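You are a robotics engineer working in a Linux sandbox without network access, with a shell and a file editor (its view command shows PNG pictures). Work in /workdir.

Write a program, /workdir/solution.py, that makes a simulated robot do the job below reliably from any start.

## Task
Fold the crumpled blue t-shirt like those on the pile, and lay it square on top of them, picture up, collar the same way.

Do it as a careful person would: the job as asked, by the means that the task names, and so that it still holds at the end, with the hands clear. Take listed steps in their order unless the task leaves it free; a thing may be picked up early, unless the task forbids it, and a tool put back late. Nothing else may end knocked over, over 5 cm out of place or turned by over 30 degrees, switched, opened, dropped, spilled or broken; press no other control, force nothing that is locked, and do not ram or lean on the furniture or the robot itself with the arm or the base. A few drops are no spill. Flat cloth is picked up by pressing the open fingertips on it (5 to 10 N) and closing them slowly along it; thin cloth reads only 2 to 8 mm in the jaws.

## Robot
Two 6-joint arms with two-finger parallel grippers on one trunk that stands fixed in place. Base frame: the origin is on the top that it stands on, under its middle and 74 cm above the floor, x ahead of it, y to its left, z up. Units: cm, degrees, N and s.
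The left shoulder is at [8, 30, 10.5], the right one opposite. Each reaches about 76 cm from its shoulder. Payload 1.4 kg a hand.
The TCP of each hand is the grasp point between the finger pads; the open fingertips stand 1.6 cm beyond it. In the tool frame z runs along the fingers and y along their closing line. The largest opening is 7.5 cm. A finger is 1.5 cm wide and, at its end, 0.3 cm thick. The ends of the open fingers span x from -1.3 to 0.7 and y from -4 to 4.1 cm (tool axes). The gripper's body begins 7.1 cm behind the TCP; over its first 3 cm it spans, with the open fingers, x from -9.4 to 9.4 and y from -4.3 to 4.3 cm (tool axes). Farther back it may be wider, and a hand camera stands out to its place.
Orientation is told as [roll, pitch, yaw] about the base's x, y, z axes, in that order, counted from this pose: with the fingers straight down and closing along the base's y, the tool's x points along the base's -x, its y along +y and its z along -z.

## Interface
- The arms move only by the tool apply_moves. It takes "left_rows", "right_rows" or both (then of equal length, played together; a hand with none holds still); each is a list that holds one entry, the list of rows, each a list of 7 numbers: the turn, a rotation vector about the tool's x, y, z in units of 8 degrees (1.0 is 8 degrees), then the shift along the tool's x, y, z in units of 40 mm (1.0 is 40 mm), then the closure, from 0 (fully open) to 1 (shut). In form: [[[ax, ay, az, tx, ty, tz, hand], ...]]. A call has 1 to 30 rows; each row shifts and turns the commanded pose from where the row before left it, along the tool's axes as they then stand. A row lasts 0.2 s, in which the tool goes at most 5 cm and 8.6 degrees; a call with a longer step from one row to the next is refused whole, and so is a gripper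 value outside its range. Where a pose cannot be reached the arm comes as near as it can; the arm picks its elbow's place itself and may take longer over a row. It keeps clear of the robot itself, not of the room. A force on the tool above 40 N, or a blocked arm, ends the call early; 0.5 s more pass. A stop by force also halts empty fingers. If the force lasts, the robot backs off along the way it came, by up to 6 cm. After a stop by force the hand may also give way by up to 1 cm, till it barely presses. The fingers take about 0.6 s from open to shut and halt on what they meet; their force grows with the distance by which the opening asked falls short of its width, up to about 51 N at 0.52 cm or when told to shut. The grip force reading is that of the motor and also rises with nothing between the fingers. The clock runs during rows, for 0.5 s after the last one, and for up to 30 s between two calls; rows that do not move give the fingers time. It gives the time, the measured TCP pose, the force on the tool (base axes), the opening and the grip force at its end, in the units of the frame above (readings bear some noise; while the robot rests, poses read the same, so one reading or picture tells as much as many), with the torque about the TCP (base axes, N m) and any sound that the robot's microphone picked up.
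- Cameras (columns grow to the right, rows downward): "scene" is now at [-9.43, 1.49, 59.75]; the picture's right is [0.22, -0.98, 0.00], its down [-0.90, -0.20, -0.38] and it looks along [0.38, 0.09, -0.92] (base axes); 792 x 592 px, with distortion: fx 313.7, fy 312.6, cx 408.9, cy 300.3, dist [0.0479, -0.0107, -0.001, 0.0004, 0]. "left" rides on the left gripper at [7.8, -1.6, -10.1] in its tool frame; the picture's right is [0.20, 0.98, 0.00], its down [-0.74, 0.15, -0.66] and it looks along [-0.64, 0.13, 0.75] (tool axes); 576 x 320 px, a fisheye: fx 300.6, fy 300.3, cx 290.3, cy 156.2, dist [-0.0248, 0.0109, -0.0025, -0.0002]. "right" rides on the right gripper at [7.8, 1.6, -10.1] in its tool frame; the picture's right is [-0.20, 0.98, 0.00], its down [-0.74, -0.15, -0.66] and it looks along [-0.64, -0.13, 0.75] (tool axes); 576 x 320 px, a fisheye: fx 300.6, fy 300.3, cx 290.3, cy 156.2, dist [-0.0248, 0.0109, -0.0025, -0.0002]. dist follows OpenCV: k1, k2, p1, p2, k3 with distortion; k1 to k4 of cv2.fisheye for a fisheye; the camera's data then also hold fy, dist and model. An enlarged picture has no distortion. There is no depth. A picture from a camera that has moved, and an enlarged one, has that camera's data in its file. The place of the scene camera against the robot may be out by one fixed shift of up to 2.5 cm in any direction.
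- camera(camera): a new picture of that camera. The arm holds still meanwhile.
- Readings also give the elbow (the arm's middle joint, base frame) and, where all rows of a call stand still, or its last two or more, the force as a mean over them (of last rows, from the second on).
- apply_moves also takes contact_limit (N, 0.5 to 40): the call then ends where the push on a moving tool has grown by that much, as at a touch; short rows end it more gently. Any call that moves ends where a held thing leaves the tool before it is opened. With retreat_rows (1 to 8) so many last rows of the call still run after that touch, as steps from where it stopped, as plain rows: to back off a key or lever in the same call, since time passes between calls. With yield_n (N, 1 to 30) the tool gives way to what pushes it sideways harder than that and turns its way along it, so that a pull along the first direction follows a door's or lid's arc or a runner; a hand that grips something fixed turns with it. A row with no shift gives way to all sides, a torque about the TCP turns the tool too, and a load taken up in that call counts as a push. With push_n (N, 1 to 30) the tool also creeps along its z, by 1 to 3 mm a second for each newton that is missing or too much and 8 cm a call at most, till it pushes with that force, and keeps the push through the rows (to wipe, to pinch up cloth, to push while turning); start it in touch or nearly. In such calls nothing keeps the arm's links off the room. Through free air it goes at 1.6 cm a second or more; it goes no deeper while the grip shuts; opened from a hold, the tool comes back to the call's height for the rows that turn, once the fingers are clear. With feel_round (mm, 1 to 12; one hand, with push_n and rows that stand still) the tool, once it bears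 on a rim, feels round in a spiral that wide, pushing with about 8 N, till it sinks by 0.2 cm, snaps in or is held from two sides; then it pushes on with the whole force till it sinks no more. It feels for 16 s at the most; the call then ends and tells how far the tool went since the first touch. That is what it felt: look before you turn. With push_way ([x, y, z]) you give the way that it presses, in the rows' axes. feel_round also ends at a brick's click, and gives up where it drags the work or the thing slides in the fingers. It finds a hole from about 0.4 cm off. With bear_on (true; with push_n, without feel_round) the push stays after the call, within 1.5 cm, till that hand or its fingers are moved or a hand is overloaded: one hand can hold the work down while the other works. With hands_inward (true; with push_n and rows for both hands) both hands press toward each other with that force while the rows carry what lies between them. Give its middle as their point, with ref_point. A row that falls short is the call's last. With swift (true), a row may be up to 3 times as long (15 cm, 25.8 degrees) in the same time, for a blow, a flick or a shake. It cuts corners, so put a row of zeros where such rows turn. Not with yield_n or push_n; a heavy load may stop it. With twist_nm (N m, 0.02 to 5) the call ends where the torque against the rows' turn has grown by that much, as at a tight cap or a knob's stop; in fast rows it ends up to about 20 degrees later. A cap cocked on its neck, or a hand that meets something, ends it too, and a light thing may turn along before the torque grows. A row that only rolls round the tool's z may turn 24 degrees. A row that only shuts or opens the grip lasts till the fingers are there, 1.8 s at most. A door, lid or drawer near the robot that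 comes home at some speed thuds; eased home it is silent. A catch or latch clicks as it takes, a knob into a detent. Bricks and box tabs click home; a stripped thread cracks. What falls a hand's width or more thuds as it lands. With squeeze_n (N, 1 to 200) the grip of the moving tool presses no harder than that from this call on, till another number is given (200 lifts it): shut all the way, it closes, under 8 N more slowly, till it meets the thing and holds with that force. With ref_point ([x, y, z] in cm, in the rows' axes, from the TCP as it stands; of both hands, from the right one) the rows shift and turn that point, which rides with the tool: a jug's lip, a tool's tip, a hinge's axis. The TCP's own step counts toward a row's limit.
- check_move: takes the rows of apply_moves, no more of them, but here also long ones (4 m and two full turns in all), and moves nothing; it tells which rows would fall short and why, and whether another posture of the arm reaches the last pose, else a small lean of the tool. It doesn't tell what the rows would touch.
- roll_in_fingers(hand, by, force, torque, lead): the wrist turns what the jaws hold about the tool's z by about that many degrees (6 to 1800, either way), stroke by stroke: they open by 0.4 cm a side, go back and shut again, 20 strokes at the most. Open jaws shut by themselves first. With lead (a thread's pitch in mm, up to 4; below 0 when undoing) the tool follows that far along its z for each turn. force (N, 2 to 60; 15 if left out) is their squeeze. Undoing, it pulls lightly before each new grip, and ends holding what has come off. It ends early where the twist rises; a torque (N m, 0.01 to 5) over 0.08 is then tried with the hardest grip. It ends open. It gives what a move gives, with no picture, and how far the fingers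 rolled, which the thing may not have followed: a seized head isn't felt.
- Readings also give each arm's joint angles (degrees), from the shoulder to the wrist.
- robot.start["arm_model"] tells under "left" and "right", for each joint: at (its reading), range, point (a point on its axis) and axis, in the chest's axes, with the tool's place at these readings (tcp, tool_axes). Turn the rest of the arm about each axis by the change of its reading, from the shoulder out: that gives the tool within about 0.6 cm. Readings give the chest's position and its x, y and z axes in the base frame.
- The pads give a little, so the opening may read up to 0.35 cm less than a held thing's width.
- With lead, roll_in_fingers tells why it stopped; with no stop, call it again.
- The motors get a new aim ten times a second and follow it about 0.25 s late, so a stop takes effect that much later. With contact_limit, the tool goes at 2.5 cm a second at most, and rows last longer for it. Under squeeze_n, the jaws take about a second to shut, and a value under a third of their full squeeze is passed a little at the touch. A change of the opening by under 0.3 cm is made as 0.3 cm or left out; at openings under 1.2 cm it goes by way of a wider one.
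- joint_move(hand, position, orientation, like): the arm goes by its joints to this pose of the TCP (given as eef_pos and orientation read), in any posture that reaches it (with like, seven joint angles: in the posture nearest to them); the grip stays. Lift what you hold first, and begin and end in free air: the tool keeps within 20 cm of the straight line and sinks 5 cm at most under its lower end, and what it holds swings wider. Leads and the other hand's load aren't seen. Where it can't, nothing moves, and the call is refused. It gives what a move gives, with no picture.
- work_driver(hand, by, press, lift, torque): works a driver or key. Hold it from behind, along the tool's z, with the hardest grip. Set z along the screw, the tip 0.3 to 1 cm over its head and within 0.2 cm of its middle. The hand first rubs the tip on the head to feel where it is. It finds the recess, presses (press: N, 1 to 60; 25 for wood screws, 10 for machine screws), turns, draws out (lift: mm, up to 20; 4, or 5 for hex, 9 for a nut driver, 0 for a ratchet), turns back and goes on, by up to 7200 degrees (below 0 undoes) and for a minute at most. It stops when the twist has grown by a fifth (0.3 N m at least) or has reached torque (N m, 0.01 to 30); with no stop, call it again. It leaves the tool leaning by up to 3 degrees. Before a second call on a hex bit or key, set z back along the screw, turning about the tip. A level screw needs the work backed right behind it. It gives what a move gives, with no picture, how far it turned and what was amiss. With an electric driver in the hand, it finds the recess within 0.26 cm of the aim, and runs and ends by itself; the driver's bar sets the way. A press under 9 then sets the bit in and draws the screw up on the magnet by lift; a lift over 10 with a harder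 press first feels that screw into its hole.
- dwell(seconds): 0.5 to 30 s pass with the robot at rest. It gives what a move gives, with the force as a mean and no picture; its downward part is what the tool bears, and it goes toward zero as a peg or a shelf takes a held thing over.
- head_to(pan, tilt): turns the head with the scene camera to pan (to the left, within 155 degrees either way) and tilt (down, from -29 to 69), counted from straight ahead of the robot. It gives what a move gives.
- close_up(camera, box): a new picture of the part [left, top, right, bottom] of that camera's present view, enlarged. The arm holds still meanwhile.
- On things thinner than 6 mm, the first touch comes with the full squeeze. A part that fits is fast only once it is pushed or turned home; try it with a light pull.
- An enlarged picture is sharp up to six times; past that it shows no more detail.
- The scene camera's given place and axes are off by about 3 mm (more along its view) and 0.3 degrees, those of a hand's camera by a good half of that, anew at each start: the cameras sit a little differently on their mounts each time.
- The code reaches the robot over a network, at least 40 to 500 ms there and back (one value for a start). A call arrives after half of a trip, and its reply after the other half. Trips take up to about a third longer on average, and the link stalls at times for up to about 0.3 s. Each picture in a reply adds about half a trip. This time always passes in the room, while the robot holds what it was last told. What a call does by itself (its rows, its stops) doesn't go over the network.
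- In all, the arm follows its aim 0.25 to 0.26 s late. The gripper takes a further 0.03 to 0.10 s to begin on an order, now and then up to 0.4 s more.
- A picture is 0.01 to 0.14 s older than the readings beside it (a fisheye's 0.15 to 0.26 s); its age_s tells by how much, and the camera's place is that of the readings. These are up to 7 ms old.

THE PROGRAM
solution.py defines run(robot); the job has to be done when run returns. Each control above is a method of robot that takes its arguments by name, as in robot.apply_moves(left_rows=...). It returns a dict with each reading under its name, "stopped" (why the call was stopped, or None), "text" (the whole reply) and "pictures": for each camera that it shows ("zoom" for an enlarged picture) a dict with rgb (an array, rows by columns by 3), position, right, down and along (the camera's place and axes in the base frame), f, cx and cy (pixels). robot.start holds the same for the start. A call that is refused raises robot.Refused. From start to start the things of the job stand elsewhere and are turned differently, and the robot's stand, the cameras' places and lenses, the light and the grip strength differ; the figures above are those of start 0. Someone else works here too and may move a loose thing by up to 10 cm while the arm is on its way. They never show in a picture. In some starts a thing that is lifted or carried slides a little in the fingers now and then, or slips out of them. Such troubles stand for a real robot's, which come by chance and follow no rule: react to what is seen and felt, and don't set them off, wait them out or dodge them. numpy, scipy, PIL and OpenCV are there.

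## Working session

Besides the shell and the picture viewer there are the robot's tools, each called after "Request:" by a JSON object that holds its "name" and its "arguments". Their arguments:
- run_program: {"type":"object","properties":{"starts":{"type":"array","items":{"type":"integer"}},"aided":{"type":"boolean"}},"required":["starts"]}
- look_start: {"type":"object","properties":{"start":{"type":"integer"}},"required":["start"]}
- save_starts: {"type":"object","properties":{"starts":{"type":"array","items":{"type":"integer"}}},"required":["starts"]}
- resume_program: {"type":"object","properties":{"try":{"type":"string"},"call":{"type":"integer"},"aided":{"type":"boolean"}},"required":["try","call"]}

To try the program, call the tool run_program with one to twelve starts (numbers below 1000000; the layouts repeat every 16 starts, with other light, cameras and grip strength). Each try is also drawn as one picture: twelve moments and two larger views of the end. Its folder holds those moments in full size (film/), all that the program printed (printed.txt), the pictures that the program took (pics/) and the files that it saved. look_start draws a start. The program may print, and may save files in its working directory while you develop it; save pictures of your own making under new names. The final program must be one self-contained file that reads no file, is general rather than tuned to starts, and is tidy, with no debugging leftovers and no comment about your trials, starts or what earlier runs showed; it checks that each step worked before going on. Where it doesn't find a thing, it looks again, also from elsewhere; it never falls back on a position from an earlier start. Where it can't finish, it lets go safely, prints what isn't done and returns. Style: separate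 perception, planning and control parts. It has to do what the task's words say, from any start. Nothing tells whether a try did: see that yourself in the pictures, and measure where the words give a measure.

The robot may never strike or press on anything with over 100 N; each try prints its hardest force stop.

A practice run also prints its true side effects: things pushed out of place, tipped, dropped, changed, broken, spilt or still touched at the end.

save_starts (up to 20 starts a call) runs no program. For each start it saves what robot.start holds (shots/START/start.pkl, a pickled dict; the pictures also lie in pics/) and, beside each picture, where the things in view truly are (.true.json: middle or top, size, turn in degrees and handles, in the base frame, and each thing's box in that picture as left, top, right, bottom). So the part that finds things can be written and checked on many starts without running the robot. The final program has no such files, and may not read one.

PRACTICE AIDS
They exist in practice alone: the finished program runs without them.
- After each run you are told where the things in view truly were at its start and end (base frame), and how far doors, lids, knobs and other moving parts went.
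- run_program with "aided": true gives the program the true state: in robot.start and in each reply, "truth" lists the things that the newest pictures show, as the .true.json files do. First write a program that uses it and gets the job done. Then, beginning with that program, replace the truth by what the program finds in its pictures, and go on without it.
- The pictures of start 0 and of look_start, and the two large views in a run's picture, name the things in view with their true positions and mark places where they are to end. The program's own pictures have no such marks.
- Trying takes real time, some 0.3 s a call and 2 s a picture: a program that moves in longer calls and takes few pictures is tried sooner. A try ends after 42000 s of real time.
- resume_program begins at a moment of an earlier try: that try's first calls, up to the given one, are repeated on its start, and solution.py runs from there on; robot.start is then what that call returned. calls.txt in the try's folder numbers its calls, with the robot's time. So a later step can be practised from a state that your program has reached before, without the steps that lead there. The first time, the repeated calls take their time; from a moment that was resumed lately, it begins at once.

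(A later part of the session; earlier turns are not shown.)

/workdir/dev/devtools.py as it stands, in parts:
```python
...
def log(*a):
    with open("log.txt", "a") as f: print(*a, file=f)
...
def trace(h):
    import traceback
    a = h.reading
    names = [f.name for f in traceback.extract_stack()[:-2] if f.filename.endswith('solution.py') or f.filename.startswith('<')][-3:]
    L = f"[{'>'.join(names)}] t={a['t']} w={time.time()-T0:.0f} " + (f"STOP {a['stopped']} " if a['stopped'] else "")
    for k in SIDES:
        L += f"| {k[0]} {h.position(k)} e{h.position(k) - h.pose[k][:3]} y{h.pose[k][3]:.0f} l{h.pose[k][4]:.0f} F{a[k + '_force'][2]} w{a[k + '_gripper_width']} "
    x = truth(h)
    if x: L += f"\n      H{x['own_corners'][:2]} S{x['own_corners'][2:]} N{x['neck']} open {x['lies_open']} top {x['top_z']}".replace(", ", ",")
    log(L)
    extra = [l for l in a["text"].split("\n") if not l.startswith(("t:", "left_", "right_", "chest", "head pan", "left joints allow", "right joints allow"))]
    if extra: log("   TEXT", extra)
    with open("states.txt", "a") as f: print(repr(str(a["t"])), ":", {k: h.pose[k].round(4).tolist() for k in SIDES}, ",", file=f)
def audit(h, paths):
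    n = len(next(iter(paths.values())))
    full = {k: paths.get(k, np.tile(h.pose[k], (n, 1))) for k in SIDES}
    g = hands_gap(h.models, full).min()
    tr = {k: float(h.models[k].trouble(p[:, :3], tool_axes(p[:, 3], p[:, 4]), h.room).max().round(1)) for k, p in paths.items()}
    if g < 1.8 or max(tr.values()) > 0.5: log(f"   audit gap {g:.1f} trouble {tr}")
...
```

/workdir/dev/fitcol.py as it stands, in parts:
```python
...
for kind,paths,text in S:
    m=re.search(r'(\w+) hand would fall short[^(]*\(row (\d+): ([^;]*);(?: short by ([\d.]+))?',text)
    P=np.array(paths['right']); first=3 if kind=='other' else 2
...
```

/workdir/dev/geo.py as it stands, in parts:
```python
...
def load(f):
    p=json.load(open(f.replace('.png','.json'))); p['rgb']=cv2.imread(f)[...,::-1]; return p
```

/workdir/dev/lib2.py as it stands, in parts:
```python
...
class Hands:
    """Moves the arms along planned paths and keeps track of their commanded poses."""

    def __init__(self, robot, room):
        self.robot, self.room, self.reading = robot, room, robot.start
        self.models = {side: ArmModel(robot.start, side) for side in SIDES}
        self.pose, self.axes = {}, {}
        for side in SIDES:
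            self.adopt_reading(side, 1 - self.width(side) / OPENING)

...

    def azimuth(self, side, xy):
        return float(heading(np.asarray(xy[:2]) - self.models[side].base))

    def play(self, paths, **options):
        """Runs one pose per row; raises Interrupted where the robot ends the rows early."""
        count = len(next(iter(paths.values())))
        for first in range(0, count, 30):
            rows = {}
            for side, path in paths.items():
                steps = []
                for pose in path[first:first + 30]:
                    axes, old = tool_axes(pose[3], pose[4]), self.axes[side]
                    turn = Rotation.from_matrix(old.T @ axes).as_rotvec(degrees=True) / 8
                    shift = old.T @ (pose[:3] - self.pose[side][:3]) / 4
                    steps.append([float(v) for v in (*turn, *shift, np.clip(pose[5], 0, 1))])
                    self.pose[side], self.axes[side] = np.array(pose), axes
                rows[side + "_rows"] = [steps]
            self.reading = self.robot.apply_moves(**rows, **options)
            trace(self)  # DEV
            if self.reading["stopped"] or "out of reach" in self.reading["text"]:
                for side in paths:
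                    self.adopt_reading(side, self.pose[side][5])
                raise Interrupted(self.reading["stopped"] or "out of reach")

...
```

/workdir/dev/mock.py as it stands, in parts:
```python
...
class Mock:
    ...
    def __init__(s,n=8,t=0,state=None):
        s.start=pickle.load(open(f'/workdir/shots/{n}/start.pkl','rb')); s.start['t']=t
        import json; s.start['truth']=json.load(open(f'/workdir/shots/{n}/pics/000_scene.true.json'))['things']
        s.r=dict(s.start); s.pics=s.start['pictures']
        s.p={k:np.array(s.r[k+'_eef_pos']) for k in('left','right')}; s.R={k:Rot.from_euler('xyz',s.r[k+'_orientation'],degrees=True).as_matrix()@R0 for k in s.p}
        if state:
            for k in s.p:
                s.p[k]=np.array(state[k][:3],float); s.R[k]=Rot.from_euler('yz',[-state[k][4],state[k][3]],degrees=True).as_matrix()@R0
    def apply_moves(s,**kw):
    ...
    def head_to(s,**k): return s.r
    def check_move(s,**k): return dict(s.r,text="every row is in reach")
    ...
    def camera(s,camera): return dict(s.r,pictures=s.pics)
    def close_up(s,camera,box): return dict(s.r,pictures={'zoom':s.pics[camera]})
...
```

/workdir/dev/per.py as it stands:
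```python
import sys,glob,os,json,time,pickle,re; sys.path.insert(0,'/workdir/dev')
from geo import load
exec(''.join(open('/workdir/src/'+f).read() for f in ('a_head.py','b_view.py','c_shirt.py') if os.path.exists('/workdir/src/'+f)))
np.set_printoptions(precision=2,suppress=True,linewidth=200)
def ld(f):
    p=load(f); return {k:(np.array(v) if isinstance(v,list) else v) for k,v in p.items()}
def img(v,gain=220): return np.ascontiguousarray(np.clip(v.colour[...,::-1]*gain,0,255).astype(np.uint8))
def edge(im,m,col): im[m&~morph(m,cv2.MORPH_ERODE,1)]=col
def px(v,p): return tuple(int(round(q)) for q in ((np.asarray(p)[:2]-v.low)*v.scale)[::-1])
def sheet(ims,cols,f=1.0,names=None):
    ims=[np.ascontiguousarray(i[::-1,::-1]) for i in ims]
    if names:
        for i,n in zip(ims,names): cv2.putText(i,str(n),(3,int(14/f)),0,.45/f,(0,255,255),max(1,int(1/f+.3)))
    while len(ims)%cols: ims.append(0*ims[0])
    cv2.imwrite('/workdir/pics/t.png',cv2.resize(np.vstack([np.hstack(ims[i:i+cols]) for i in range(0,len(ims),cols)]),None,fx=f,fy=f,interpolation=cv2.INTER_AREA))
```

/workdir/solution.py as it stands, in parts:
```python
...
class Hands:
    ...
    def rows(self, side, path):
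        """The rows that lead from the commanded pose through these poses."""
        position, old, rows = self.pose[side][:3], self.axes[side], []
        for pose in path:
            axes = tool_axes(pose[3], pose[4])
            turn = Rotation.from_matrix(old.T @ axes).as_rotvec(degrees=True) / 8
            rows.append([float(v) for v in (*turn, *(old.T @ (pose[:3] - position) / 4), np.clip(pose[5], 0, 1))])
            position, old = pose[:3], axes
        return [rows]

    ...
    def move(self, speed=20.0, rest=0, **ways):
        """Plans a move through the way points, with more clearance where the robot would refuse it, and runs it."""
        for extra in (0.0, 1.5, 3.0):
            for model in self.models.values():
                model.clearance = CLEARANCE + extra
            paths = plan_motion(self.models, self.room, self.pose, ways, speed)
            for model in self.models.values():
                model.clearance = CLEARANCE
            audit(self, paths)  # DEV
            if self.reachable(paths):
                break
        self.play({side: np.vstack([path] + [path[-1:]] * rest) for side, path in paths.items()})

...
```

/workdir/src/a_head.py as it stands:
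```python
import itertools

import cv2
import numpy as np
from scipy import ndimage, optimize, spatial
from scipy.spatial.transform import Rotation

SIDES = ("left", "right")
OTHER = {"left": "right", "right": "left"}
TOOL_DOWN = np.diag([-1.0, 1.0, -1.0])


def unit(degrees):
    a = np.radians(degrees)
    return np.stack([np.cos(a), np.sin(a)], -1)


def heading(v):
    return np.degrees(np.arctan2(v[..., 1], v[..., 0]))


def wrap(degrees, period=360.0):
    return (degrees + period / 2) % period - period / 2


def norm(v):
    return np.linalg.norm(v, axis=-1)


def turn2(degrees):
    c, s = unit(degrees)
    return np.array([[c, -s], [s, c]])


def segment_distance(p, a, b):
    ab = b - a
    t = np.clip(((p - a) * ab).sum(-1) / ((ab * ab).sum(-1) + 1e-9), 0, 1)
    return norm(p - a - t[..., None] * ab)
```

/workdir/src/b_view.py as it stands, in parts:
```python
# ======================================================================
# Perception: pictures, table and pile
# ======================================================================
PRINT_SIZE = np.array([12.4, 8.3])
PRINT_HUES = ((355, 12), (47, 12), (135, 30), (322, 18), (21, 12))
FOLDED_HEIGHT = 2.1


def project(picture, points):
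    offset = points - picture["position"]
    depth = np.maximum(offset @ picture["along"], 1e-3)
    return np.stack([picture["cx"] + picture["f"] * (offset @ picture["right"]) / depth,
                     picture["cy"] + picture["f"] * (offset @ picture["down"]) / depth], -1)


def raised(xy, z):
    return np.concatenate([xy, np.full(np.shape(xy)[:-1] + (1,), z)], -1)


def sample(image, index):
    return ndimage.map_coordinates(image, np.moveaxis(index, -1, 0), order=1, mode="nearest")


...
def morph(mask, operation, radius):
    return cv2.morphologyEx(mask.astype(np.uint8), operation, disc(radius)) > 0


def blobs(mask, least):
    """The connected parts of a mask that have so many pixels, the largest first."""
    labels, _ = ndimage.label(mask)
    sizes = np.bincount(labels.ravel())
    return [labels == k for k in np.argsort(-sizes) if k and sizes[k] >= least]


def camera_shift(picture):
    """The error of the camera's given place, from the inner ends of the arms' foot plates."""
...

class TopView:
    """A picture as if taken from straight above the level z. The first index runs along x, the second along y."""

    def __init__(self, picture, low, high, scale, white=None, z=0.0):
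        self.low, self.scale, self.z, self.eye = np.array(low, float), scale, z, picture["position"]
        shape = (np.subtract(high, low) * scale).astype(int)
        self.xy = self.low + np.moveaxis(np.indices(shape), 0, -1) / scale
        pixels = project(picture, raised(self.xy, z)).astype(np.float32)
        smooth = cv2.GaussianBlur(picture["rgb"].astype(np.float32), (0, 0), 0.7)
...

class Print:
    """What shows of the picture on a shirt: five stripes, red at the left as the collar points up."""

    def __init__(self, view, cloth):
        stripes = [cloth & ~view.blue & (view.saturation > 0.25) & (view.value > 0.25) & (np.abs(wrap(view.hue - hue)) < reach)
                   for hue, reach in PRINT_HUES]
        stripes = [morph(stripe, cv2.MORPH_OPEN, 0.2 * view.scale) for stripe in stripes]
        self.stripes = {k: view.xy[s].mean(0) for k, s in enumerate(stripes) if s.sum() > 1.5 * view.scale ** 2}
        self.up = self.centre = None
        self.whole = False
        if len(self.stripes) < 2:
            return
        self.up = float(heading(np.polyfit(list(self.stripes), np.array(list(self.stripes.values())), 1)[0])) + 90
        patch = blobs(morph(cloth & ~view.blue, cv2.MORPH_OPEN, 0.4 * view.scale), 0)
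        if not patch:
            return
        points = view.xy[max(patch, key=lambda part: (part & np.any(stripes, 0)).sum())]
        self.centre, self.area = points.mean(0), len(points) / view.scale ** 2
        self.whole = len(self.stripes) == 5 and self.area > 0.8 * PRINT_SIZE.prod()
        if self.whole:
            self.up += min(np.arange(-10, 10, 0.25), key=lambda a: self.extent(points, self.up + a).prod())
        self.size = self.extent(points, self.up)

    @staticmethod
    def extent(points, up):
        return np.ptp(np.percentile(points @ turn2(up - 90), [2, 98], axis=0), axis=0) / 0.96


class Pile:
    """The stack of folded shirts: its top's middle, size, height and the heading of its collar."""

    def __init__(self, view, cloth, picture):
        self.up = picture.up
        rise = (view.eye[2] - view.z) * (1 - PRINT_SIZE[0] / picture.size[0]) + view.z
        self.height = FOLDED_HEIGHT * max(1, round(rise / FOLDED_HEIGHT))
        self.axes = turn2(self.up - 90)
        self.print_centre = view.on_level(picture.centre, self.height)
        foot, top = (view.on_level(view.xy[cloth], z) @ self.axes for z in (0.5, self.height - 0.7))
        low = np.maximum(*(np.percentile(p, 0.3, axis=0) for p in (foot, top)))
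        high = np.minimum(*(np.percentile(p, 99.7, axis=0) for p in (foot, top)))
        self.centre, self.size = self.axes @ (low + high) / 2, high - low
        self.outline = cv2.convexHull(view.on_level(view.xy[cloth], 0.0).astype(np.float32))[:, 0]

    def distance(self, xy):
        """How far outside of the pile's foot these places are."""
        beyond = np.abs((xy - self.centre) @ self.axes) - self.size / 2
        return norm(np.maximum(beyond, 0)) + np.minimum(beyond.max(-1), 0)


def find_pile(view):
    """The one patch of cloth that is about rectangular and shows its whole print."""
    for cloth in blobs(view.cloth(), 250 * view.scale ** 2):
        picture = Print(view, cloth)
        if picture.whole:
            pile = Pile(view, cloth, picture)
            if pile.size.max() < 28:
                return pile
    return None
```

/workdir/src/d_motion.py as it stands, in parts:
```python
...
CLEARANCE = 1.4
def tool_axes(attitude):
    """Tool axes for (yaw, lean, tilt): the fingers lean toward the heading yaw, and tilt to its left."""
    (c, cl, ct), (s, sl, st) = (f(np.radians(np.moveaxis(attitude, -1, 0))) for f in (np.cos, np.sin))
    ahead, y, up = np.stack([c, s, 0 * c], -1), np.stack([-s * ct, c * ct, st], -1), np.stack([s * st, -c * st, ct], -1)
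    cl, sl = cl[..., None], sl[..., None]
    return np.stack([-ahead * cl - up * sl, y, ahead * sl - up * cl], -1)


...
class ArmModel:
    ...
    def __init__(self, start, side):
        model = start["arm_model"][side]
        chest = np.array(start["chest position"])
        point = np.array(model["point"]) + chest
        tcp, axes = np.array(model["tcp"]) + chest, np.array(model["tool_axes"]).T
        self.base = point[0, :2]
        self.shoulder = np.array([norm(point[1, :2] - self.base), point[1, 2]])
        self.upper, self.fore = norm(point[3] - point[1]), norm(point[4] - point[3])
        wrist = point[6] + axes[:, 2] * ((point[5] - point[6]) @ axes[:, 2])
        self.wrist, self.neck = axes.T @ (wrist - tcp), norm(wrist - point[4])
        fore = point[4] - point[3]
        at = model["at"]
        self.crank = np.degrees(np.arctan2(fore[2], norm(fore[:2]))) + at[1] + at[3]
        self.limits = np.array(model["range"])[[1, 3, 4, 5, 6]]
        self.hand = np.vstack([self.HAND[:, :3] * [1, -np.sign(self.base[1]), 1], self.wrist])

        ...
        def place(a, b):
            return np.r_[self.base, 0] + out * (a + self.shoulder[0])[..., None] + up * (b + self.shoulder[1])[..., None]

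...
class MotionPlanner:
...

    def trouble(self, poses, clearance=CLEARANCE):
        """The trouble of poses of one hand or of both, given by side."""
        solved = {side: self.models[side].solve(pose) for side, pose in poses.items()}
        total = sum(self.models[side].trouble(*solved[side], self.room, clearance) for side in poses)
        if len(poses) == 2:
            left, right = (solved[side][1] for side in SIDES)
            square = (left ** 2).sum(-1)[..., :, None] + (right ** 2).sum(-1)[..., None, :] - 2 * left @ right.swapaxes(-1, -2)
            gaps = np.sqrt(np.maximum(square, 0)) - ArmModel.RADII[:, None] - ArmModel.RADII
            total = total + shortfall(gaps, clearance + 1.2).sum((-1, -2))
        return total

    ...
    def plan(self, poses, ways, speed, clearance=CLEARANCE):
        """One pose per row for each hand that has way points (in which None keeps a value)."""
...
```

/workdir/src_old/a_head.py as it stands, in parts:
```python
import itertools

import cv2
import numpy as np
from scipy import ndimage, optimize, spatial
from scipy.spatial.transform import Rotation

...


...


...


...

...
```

```bash
cd /workdir; python3 - <<'E'
s=open('src/b_view.py').read()
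a=s.index("class TopView"); b=s.index("class Print")
s=s[:a]+'''def rectify(picture, low, high, scale, z):
    """The picture as if taken from straight above the level z: the places of its pixels and their colours."""
    xy = np.asarray(low, float) + np.moveaxis(np.indices((np.subtract(high, low) * scale).astype(int)), 0, -1) / scale
    pixels = project(picture, raised(xy, z)).astype(np.float32)
    smooth = cv2.GaussianBlur(picture["rgb"].astype(np.float32), (0, 0), 0.7)
    return xy, cv2.remap(smooth, pixels[..., 0], pixels[..., 1], cv2.INTER_LINEAR)


class Table:
    """The colour of the table's top and its free edge."""

    LOW, HIGH = np.array([15.0, -40.0]), np.array([75.0, 38.0])

    def __init__(self, picture):
        xy, rgb = rectify(picture, self.LOW, self.HIGH, 4, 0.0)
        near = norm(xy - [15, 0]) < 22
        light = rgb.sum(-1) >= 0.72 * np.percentile(rgb[near].sum(-1), 95)
        self.white = np.median(rgb[near & light], 0)
        colour = rgb / self.white
        bare = morph((colour.min(-1) > 0.8 * colour.max(-1)) & (colour.max(-1) > 0.55), cv2.MORPH_OPEN, 4)
        points = np.vstack([xy[part] for part in blobs(bare, 100) if (part & near).any()])
        hull = spatial.ConvexHull(points)
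        ends = points[hull.simplices]
        border = ((ends < self.LOW + 0.5).all(1) | (ends > self.HIGH - 0.8).all(1)).any(1)
        self.edge = hull.equations[np.argmax(norm(ends[:, 0] - ends[:, 1]) / (1 + 100 * border))]

    def margin(self, xy):
        """How far inside of the free edge these places are."""
        return -(xy @ self.edge[:2] + self.edge[2])


class TopView:
    """Colours, against the table's own, as seen from straight above. The first index runs along x, the second along y."""

    def __init__(self, picture, table, low, high, scale, z):
        self.low, self.scale, self.z, self.eye = np.array(low, float), scale, z, picture["position"]
        self.xy, rgb = rectify(picture, low, high, scale, z)
        self.colour = (rgb / table.white).astype(np.float32)
        self.hue, self.saturation, self.value = np.moveaxis(cv2.cvtColor(self.colour, cv2.COLOR_RGB2HSV), -1, 0)
        red, green, blue = np.moveaxis(cv2.GaussianBlur(self.colour, (0, 0), 0.08 * scale), -1, 0)
        self.blue = morph((blue > 1.58 * red + 0.005) & (green > 1.22 * red) & (blue > 1.12 * green), cv2.MORPH_OPEN, 0.2 * scale)
        dyed = (self.saturation > 0.3) & (self.value > 0.25) & ~self.blue & (table.margin(self.xy) > 0.5)
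        self.dyed = morph(dyed & (ndimage.distance_transform_edt(~self.blue) < 6 * scale), cv2.MORPH_OPEN, 0.3 * scale)
        bar = morph(self.dyed, cv2.MORPH_DILATE, 2 * scale) & morph(self.blue | self.dyed, cv2.MORPH_CLOSE, 1.2 * scale)
        self.cloth = ndimage.binary_fill_holes(self.blue | self.dyed | bar)

    def at(self, image, xy):
        return sample(image.astype(np.float32), (xy - self.low) * self.scale)

    def on_level(self, xy, z):
        """Where the things that show at xy stand, if they are at the height z."""
        return self.eye[:2] + (xy - self.eye[:2]) * (self.eye[2] - z) / (self.eye[2] - self.z)

    def patches(self, mask, area):
        return blobs(mask, area * self.scale ** 2)


'''+s[b:]
a=s.index("class Pile"); 
s=s[:a]+'''class Pile:
    """The stack of folded shirts: the middle of its top, its size and height, and the heading of its collar."""

    def __init__(self, view, cloth, picture):
        self.up, self.axes = picture.up, turn2(picture.up - 90)
        rise = view.z + (view.eye[2] - view.z) * (1 - PRINT_SIZE[0] / picture.size[0])
        self.height = FOLDED_HEIGHT * max(1, round(rise / FOLDED_HEIGHT))
        foot, top = (view.on_level(view.xy[cloth], z) @ self.axes for z in (0.5, self.height - 0.7))
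        low = np.maximum(*(np.percentile(points, 0.3, axis=0) for points in (foot, top)))
        high = np.minimum(*(np.percentile(points, 99.7, axis=0) for points in (foot, top)))
        self.print_centre = view.on_level(picture.centre, self.height)
        middle = (low + high) / 2
        middle[0] = (middle[0] + self.print_centre @ self.axes[:, 0]) / 2
        self.centre, self.size = self.axes @ middle, high - low + 2 * ROUNDED_EDGE
        self.shadow = spatial.ConvexHull(view.on_level(view.xy[cloth], 0.0)).equations

    def distance(self, xy):
        """How far outside of the pile's foot these places are."""
        beyond = np.abs((xy - self.centre) @ self.axes) - self.size / 2
        return norm(np.maximum(beyond, 0)) + np.minimum(beyond.max(-1), 0)

    def hides(self, xy, reach):
        """Whether the pile shows at these places of the table's top, or within reach of them."""
        return (xy @ self.shadow[:, :2].T + self.shadow[:, 2]).max(-1) < reach


def find_pile(view):
    """The small patch of cloth that shows its whole print."""
    for cloth in view.patches(view.cloth, 250):
        picture = Print(view, cloth)
        if picture.whole:
            pile = Pile(view, cloth, picture)
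            if pile.size.max() < 27 and pile.size[0] < 0.92 * pile.size[1]:
                return pile
    return None


class Room:
    """What the arms have to keep clear of. A wall is reckoned with behind the table."""

    TABLE_DEPTH = 75.0

    def __init__(self, table):
        self.table, self.pile = table, None

    def floor(self, xy):
        if self.pile is None:
            return np.zeros(np.shape(xy)[:-1])
        return self.pile.height * np.clip(1 - self.pile.distance(xy) / 1.5, 0, 1)

    def wall_distance(self, xy):
        return self.TABLE_DEPTH - self.table.margin(xy)
'''
s=s.replace("FOLDED_HEIGHT = 2.1\n","FOLDED_HEIGHT = 2.1\nROUNDED_EDGE = 1.0\n")
open('src/b_view.py','w').write(s)
E
cat > src/e_control.py <<'E'
# ======================================================================
# Control: arms and camera
# ======================================================================

OPENING = 7.5
TIP = 1.6


def goal(xy=(None, None), z=None, attitude=(None, None, None), width=None):
    return xy[0], xy[1], z, *attitude, None if width is None else 1 - width / OPENING


class Setback(Exception):
    """A step did not work as planned."""


class Hands:
    """Moves the arms along planned paths and keeps track of their commanded poses."""

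    def __init__(self, robot, planner):
        self.robot, self.planner, self.reading, self.pose = robot, planner, robot.start, {}
        for side in SIDES:
            self.adopt_reading(side, 1 - self.width(side) / OPENING)

    def position(self, side):
        return np.array(self.reading[side + "_eef_pos"])

    def width(self, side):
        return self.reading[side + "_gripper_width"]

    def holds(self, side):
        return 0.08 < self.width(side) < 2.5 and self.pose[side][6] > 0.95

    def confirm(self, sides=SIDES):
        for side in sides:
            if not self.holds(side):
                raise Setback(f"the {side} hand holds nothing")

    def adopt_reading(self, side, grip):
        yaw, tilt, lean = Rotation.from_euler("xyz", self.reading[side + "_orientation"], degrees=True).as_euler("ZXY", degrees=True)
        azimuth = self.planner.azimuth(side, self.position(side))
        self.pose[side] = np.r_[self.position(side), azimuth + wrap(yaw - azimuth), -lean, tilt, np.clip(grip, 0, 1)]

    def rows(self, side, path):
        """The rows that lead from the commanded pose through these poses."""
        poses = np.vstack([self.pose[side], path])
        axes = tool_axes(poses[:, 3:6])
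        back = axes[:-1].swapaxes(1, 2)
        turns = Rotation.from_matrix(back @ axes[1:]).as_rotvec(degrees=True) / 8
        shifts = np.einsum("kij,kj->ki", back, np.diff(poses[:, :3], axis=0)) / 4
        return [np.column_stack([turns, shifts, np.clip(poses[1:, 6], 0, 1)]).tolist()]

    def play(self, paths):
        """Runs one pose per row."""
        count = len(next(iter(paths.values())))
        for first in range(0, count, 30):
            part = {side: path[first:first + 30] for side, path in paths.items()}
            self.reading = self.robot.apply_moves(**{side + "_rows": self.rows(side, path) for side, path in part.items()})
            self.pose.update({side: np.array(path[-1]) for side, path in part.items()})
            trace(self)  # DEV
            if self.reading["stopped"] or "out of reach" in self.reading["text"]:
                for side in paths:
                    self.adopt_reading(side, self.pose[side][6])
                raise Setback(self.reading["stopped"] or "a pose was out of reach")

    def reachable(self, paths):
        count = len(next(iter(paths.values())))
        picks = np.linspace(0, count - 1, min(count, 30)).round().astype(int)
        reply = self.robot.check_move(**{side + "_rows": self.rows(side, path[picks]) for side, path in paths.items()})
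        if "fall short" in reply["text"]: log("   CHECK", reply["text"])  # DEV
        return "fall short" not in reply["text"]

    def move(self, ways, speed=22.0, rest=0):
        """Plans a move through the way points, with more clearance where the robot would refuse it, and runs it."""
        for extra in (0.0, 1.0, 2.2):
            paths = self.planner.plan(self.pose, ways, speed, CLEARANCE + extra)
            audit(self, paths)  # DEV
            if self.reachable(paths):
                break
        self.play({side: np.vstack([path] + [path[-1:]] * rest) for side, path in paths.items()})

    def pinch(self, grasps, width=3.5):
        """Presses the open fingertips on the cloth at side -> (xy, attitude) and closes them along it."""
        grounds = {side: float(self.planner.room.floor(xy)) for side, (xy, _) in grasps.items()}
        self.move({side: [goal(xy, grounds[side] + 10, attitude, width), goal(z=grounds[side] + TIP + 2.2)]
                   for side, (xy, attitude) in grasps.items()})
        paths = {}
        for side, (xy, _) in grasps.items():
            pose = self.pose[side]
            lag = np.clip(pose[:2] - self.position(side)[:2], -0.8, 0.8)
            target = np.r_[xy + 0.6 * lag, grounds[side] - 0.5 - 0.012 * norm(xy - self.planner.models[side].base)]
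            target -= TIP * tool_axes(pose[3:6])[:, 2]
            grips = np.r_[[pose[6]] * 4, np.linspace(pose[6], 1, 6)[1:], 1]
            paths[side] = np.array([[*target[:2], target[2] + rise, *pose[3:6], grip]
                                    for rise, grip in zip((1.6, 0.7, 0.2, 0.1, 0, -0.1, 0, -0.1, 0, 0), grips)])
        self.play(paths)
        self.confirm(grasps)

    def stretch(self, most):
        """Moves the hands apart in steps till the cloth between them is taut, or they are so far apart."""
        while True:
            span = self.pose["left"][:3] - self.pose["right"][:3]
            step, before = min(3.0, most - norm(span)), norm(self.position("left") - self.position("right"))
            if step < 1.5:
                return
            shift = np.r_[span / norm(span) * step / 4, np.zeros(4)]
            self.play({"left": self.pose["left"] + [shift, 2 * shift], "right": self.pose["right"] - [shift, 2 * shift]})
            after = norm(self.position("left") - self.position("right"))
            if norm(span) + step - after > 3.0 and after - before < 0.6 * step:
                self.play({"left": self.pose["left"] - [shift], "right": self.pose["right"] + [shift]})
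                return

    def release(self, sides=SIDES, width=3.5):
        self.play({side: np.array([[*self.pose[side][:2], self.pose[side][2] + 0.15 * k, *self.pose[side][3:6], 1 - opening / OPENING]
                                   for k, opening in enumerate((width / 2, width, width))]) for side in sides})

    def park(self, sides=SIDES):
        """Takes the open hands up and out of the camera's view."""
        self.move({side: [goal(z=max(self.pose[side][2], self.planner.room.floor(self.pose[side][:2]) + 11), width=4.0),
                          goal(self.planner.models[side].base * [1, 0.97] + [19, 0], 22, (0, 20, 0))] for side in sides})


class Eye:
    """Takes enlarged pictures with the head's camera and corrects the camera's place."""

    def __init__(self, robot):
        self.robot, self.shift, self.wide = robot, np.zeros(3), None

    def aim(self, pan, tilt):
        self.robot.head_to(pan=pan, tilt=tilt)
        self.wide = self.robot.camera(camera="scene")["pictures"]["scene"]

    def shoot(self, low, high):
        """A picture of the part of the table between these corners."""
        corners = raised(np.array(list(itertools.product(*zip(low, high)))), 0.0)
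        pixels = project({key: np.asarray(value) for key, value in self.wide.items()}, corners - self.shift)
        limit = np.array(self.wide["rgb"].shape[1::-1]) - 1
        box = np.r_[np.clip(pixels.min(0) - 8, 0, limit - 40), np.clip(pixels.max(0) + 8, 40, limit)]
        picture = self.robot.close_up(camera="scene", box=[int(v) for v in box])["pictures"]["zoom"]
        picture = {key: np.asarray(value) for key, value in picture.items()}
        return dict(picture, position=picture["position"] + self.shift)

    def calibrate(self):
        shift = camera_shift(self.shoot((-2, -30), (14, 30)))
        if shift is not None:
            self.shift = self.shift + shift
        return shift is not None
E
python3 - <<'E'
s=open('/workdir/src/d_motion.py').read()
s=s.replace('''    def trouble(self, poses, clearance=CLEARANCE):''','''    def azimuth(self, side, xy):
        return float(heading(np.asarray(xy[:2]) - self.models[side].base))

    def trouble(self, poses, clearance=CLEARANCE):''')
open('/workdir/src/d_motion.py','w').write(s)
s=open('/workdir/src/a_head.py').read()
s=s.replace('TOOL_DOWN = np.diag([-1.0, 1.0, -1.0])\n','')
open('/workdir/src/a_head.py','w').write(s)
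E
cat > /tmp/p3.py <<'E'
exec(open('/workdir/dev/per.py').read())
S=json.load(open('/workdir/dev/shifts.json'))
for n in S:
    p=ld(f'/workdir/runs/025_start{n}/pics/005_zoom.png'); p['position']=p['position']+S[n]; T=Table(p); v=TopView(p,T,(0,-44),(90,52),5,0); pile=find_pile(v)
    print(n,T.edge,pile.centre,pile.up,pile.size,pile.height)
p=ld(f'/workdir/runs/025_start8/pics/005_zoom.png'); p['position']=p['position']+S['8']; T=Table(p)
ims=[]
for f in sorted(glob.glob('/workdir/runs/012_start8/pics/*zoom.png'))[-1:]+sorted(glob.glob('/workdir/runs/005_start8/pics/*zoom.png'))[-1:]:
    p=ld(f); p['position']=p['position']+S['8']; v=TopView(p,T,(2,-34),(60,34),10,.4); c=v.patches(v.cloth,300)[0]; q=Print(v,c); im=img(v); edge(im,c,(0,255,255))
    print(q.centre,q.up,q.size)
    for a in range(-25,26,5):
        for b in range(-30,21,5): cv2.circle(im,px(v,q.centre+turn2(q.up-90)@[a,b]),2 if a and b else 3,(0,0,255),-1)
    ims.append(im)
sheet(ims,2)
E
python3 /tmp/p3.py
```

```text
0 [  0.7   -0.71 -35.06] [43.07 21.42] 134.96120081481877 [18.14 22.59] 4.2
1 [  0.7   -0.71 -35.78] [46.63 25.09] 134.98466992767388 [18.01 22.48] 4.2
10 [  0.71  -0.7  -35.35] [53.56 31.94] 134.937467467918 [18.08 22.58] 4.2
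12 [  0.69  -0.73 -35.55] [53.55 32.42] 135.14169348723067 [18.23 22.7 ] 4.2
13 [  0.    -1.   -34.75] [ 70.63 -15.2 ] 91.86196456072243 [18.56 22.73] 4.2
2 [  0.71  -0.7  -35.31] [42.96 21.61] 136.01457554085695 [18.12 22.59] 4.2
3 [  0.71  -0.71 -35.19] [46.44 24.82] 136.62540638046465 [18.01 22.48] 4.2
4 [  0.71  -0.71 -35.17] [46.52 25.18] 134.90740301467244 [18.18 22.47] 4.2
5 [  0.71  -0.7  -35.32] [46.42 25.13] 136.09535561302053 [18.12 22.54] 4.2
6 [  0.71  -0.71 -35.  ] [46.66 25.15] 135.1236501954115 [18.12 22.42] 4.2
8 [  0.71  -0.71 -35.2 ] [53.52 32.34] 136.05095718234875 [18.19 22.64] 4.2
9 [  0.71  -0.71 -35.18] [53.87 32.43] 136.5042196302576 [18.44 22.53] 4.2
[31.16 -1.02] 100.61625415084663 [12.25  8.38]
[22.4   0.87] 174.27082184458362 [12.8   6.89]
```

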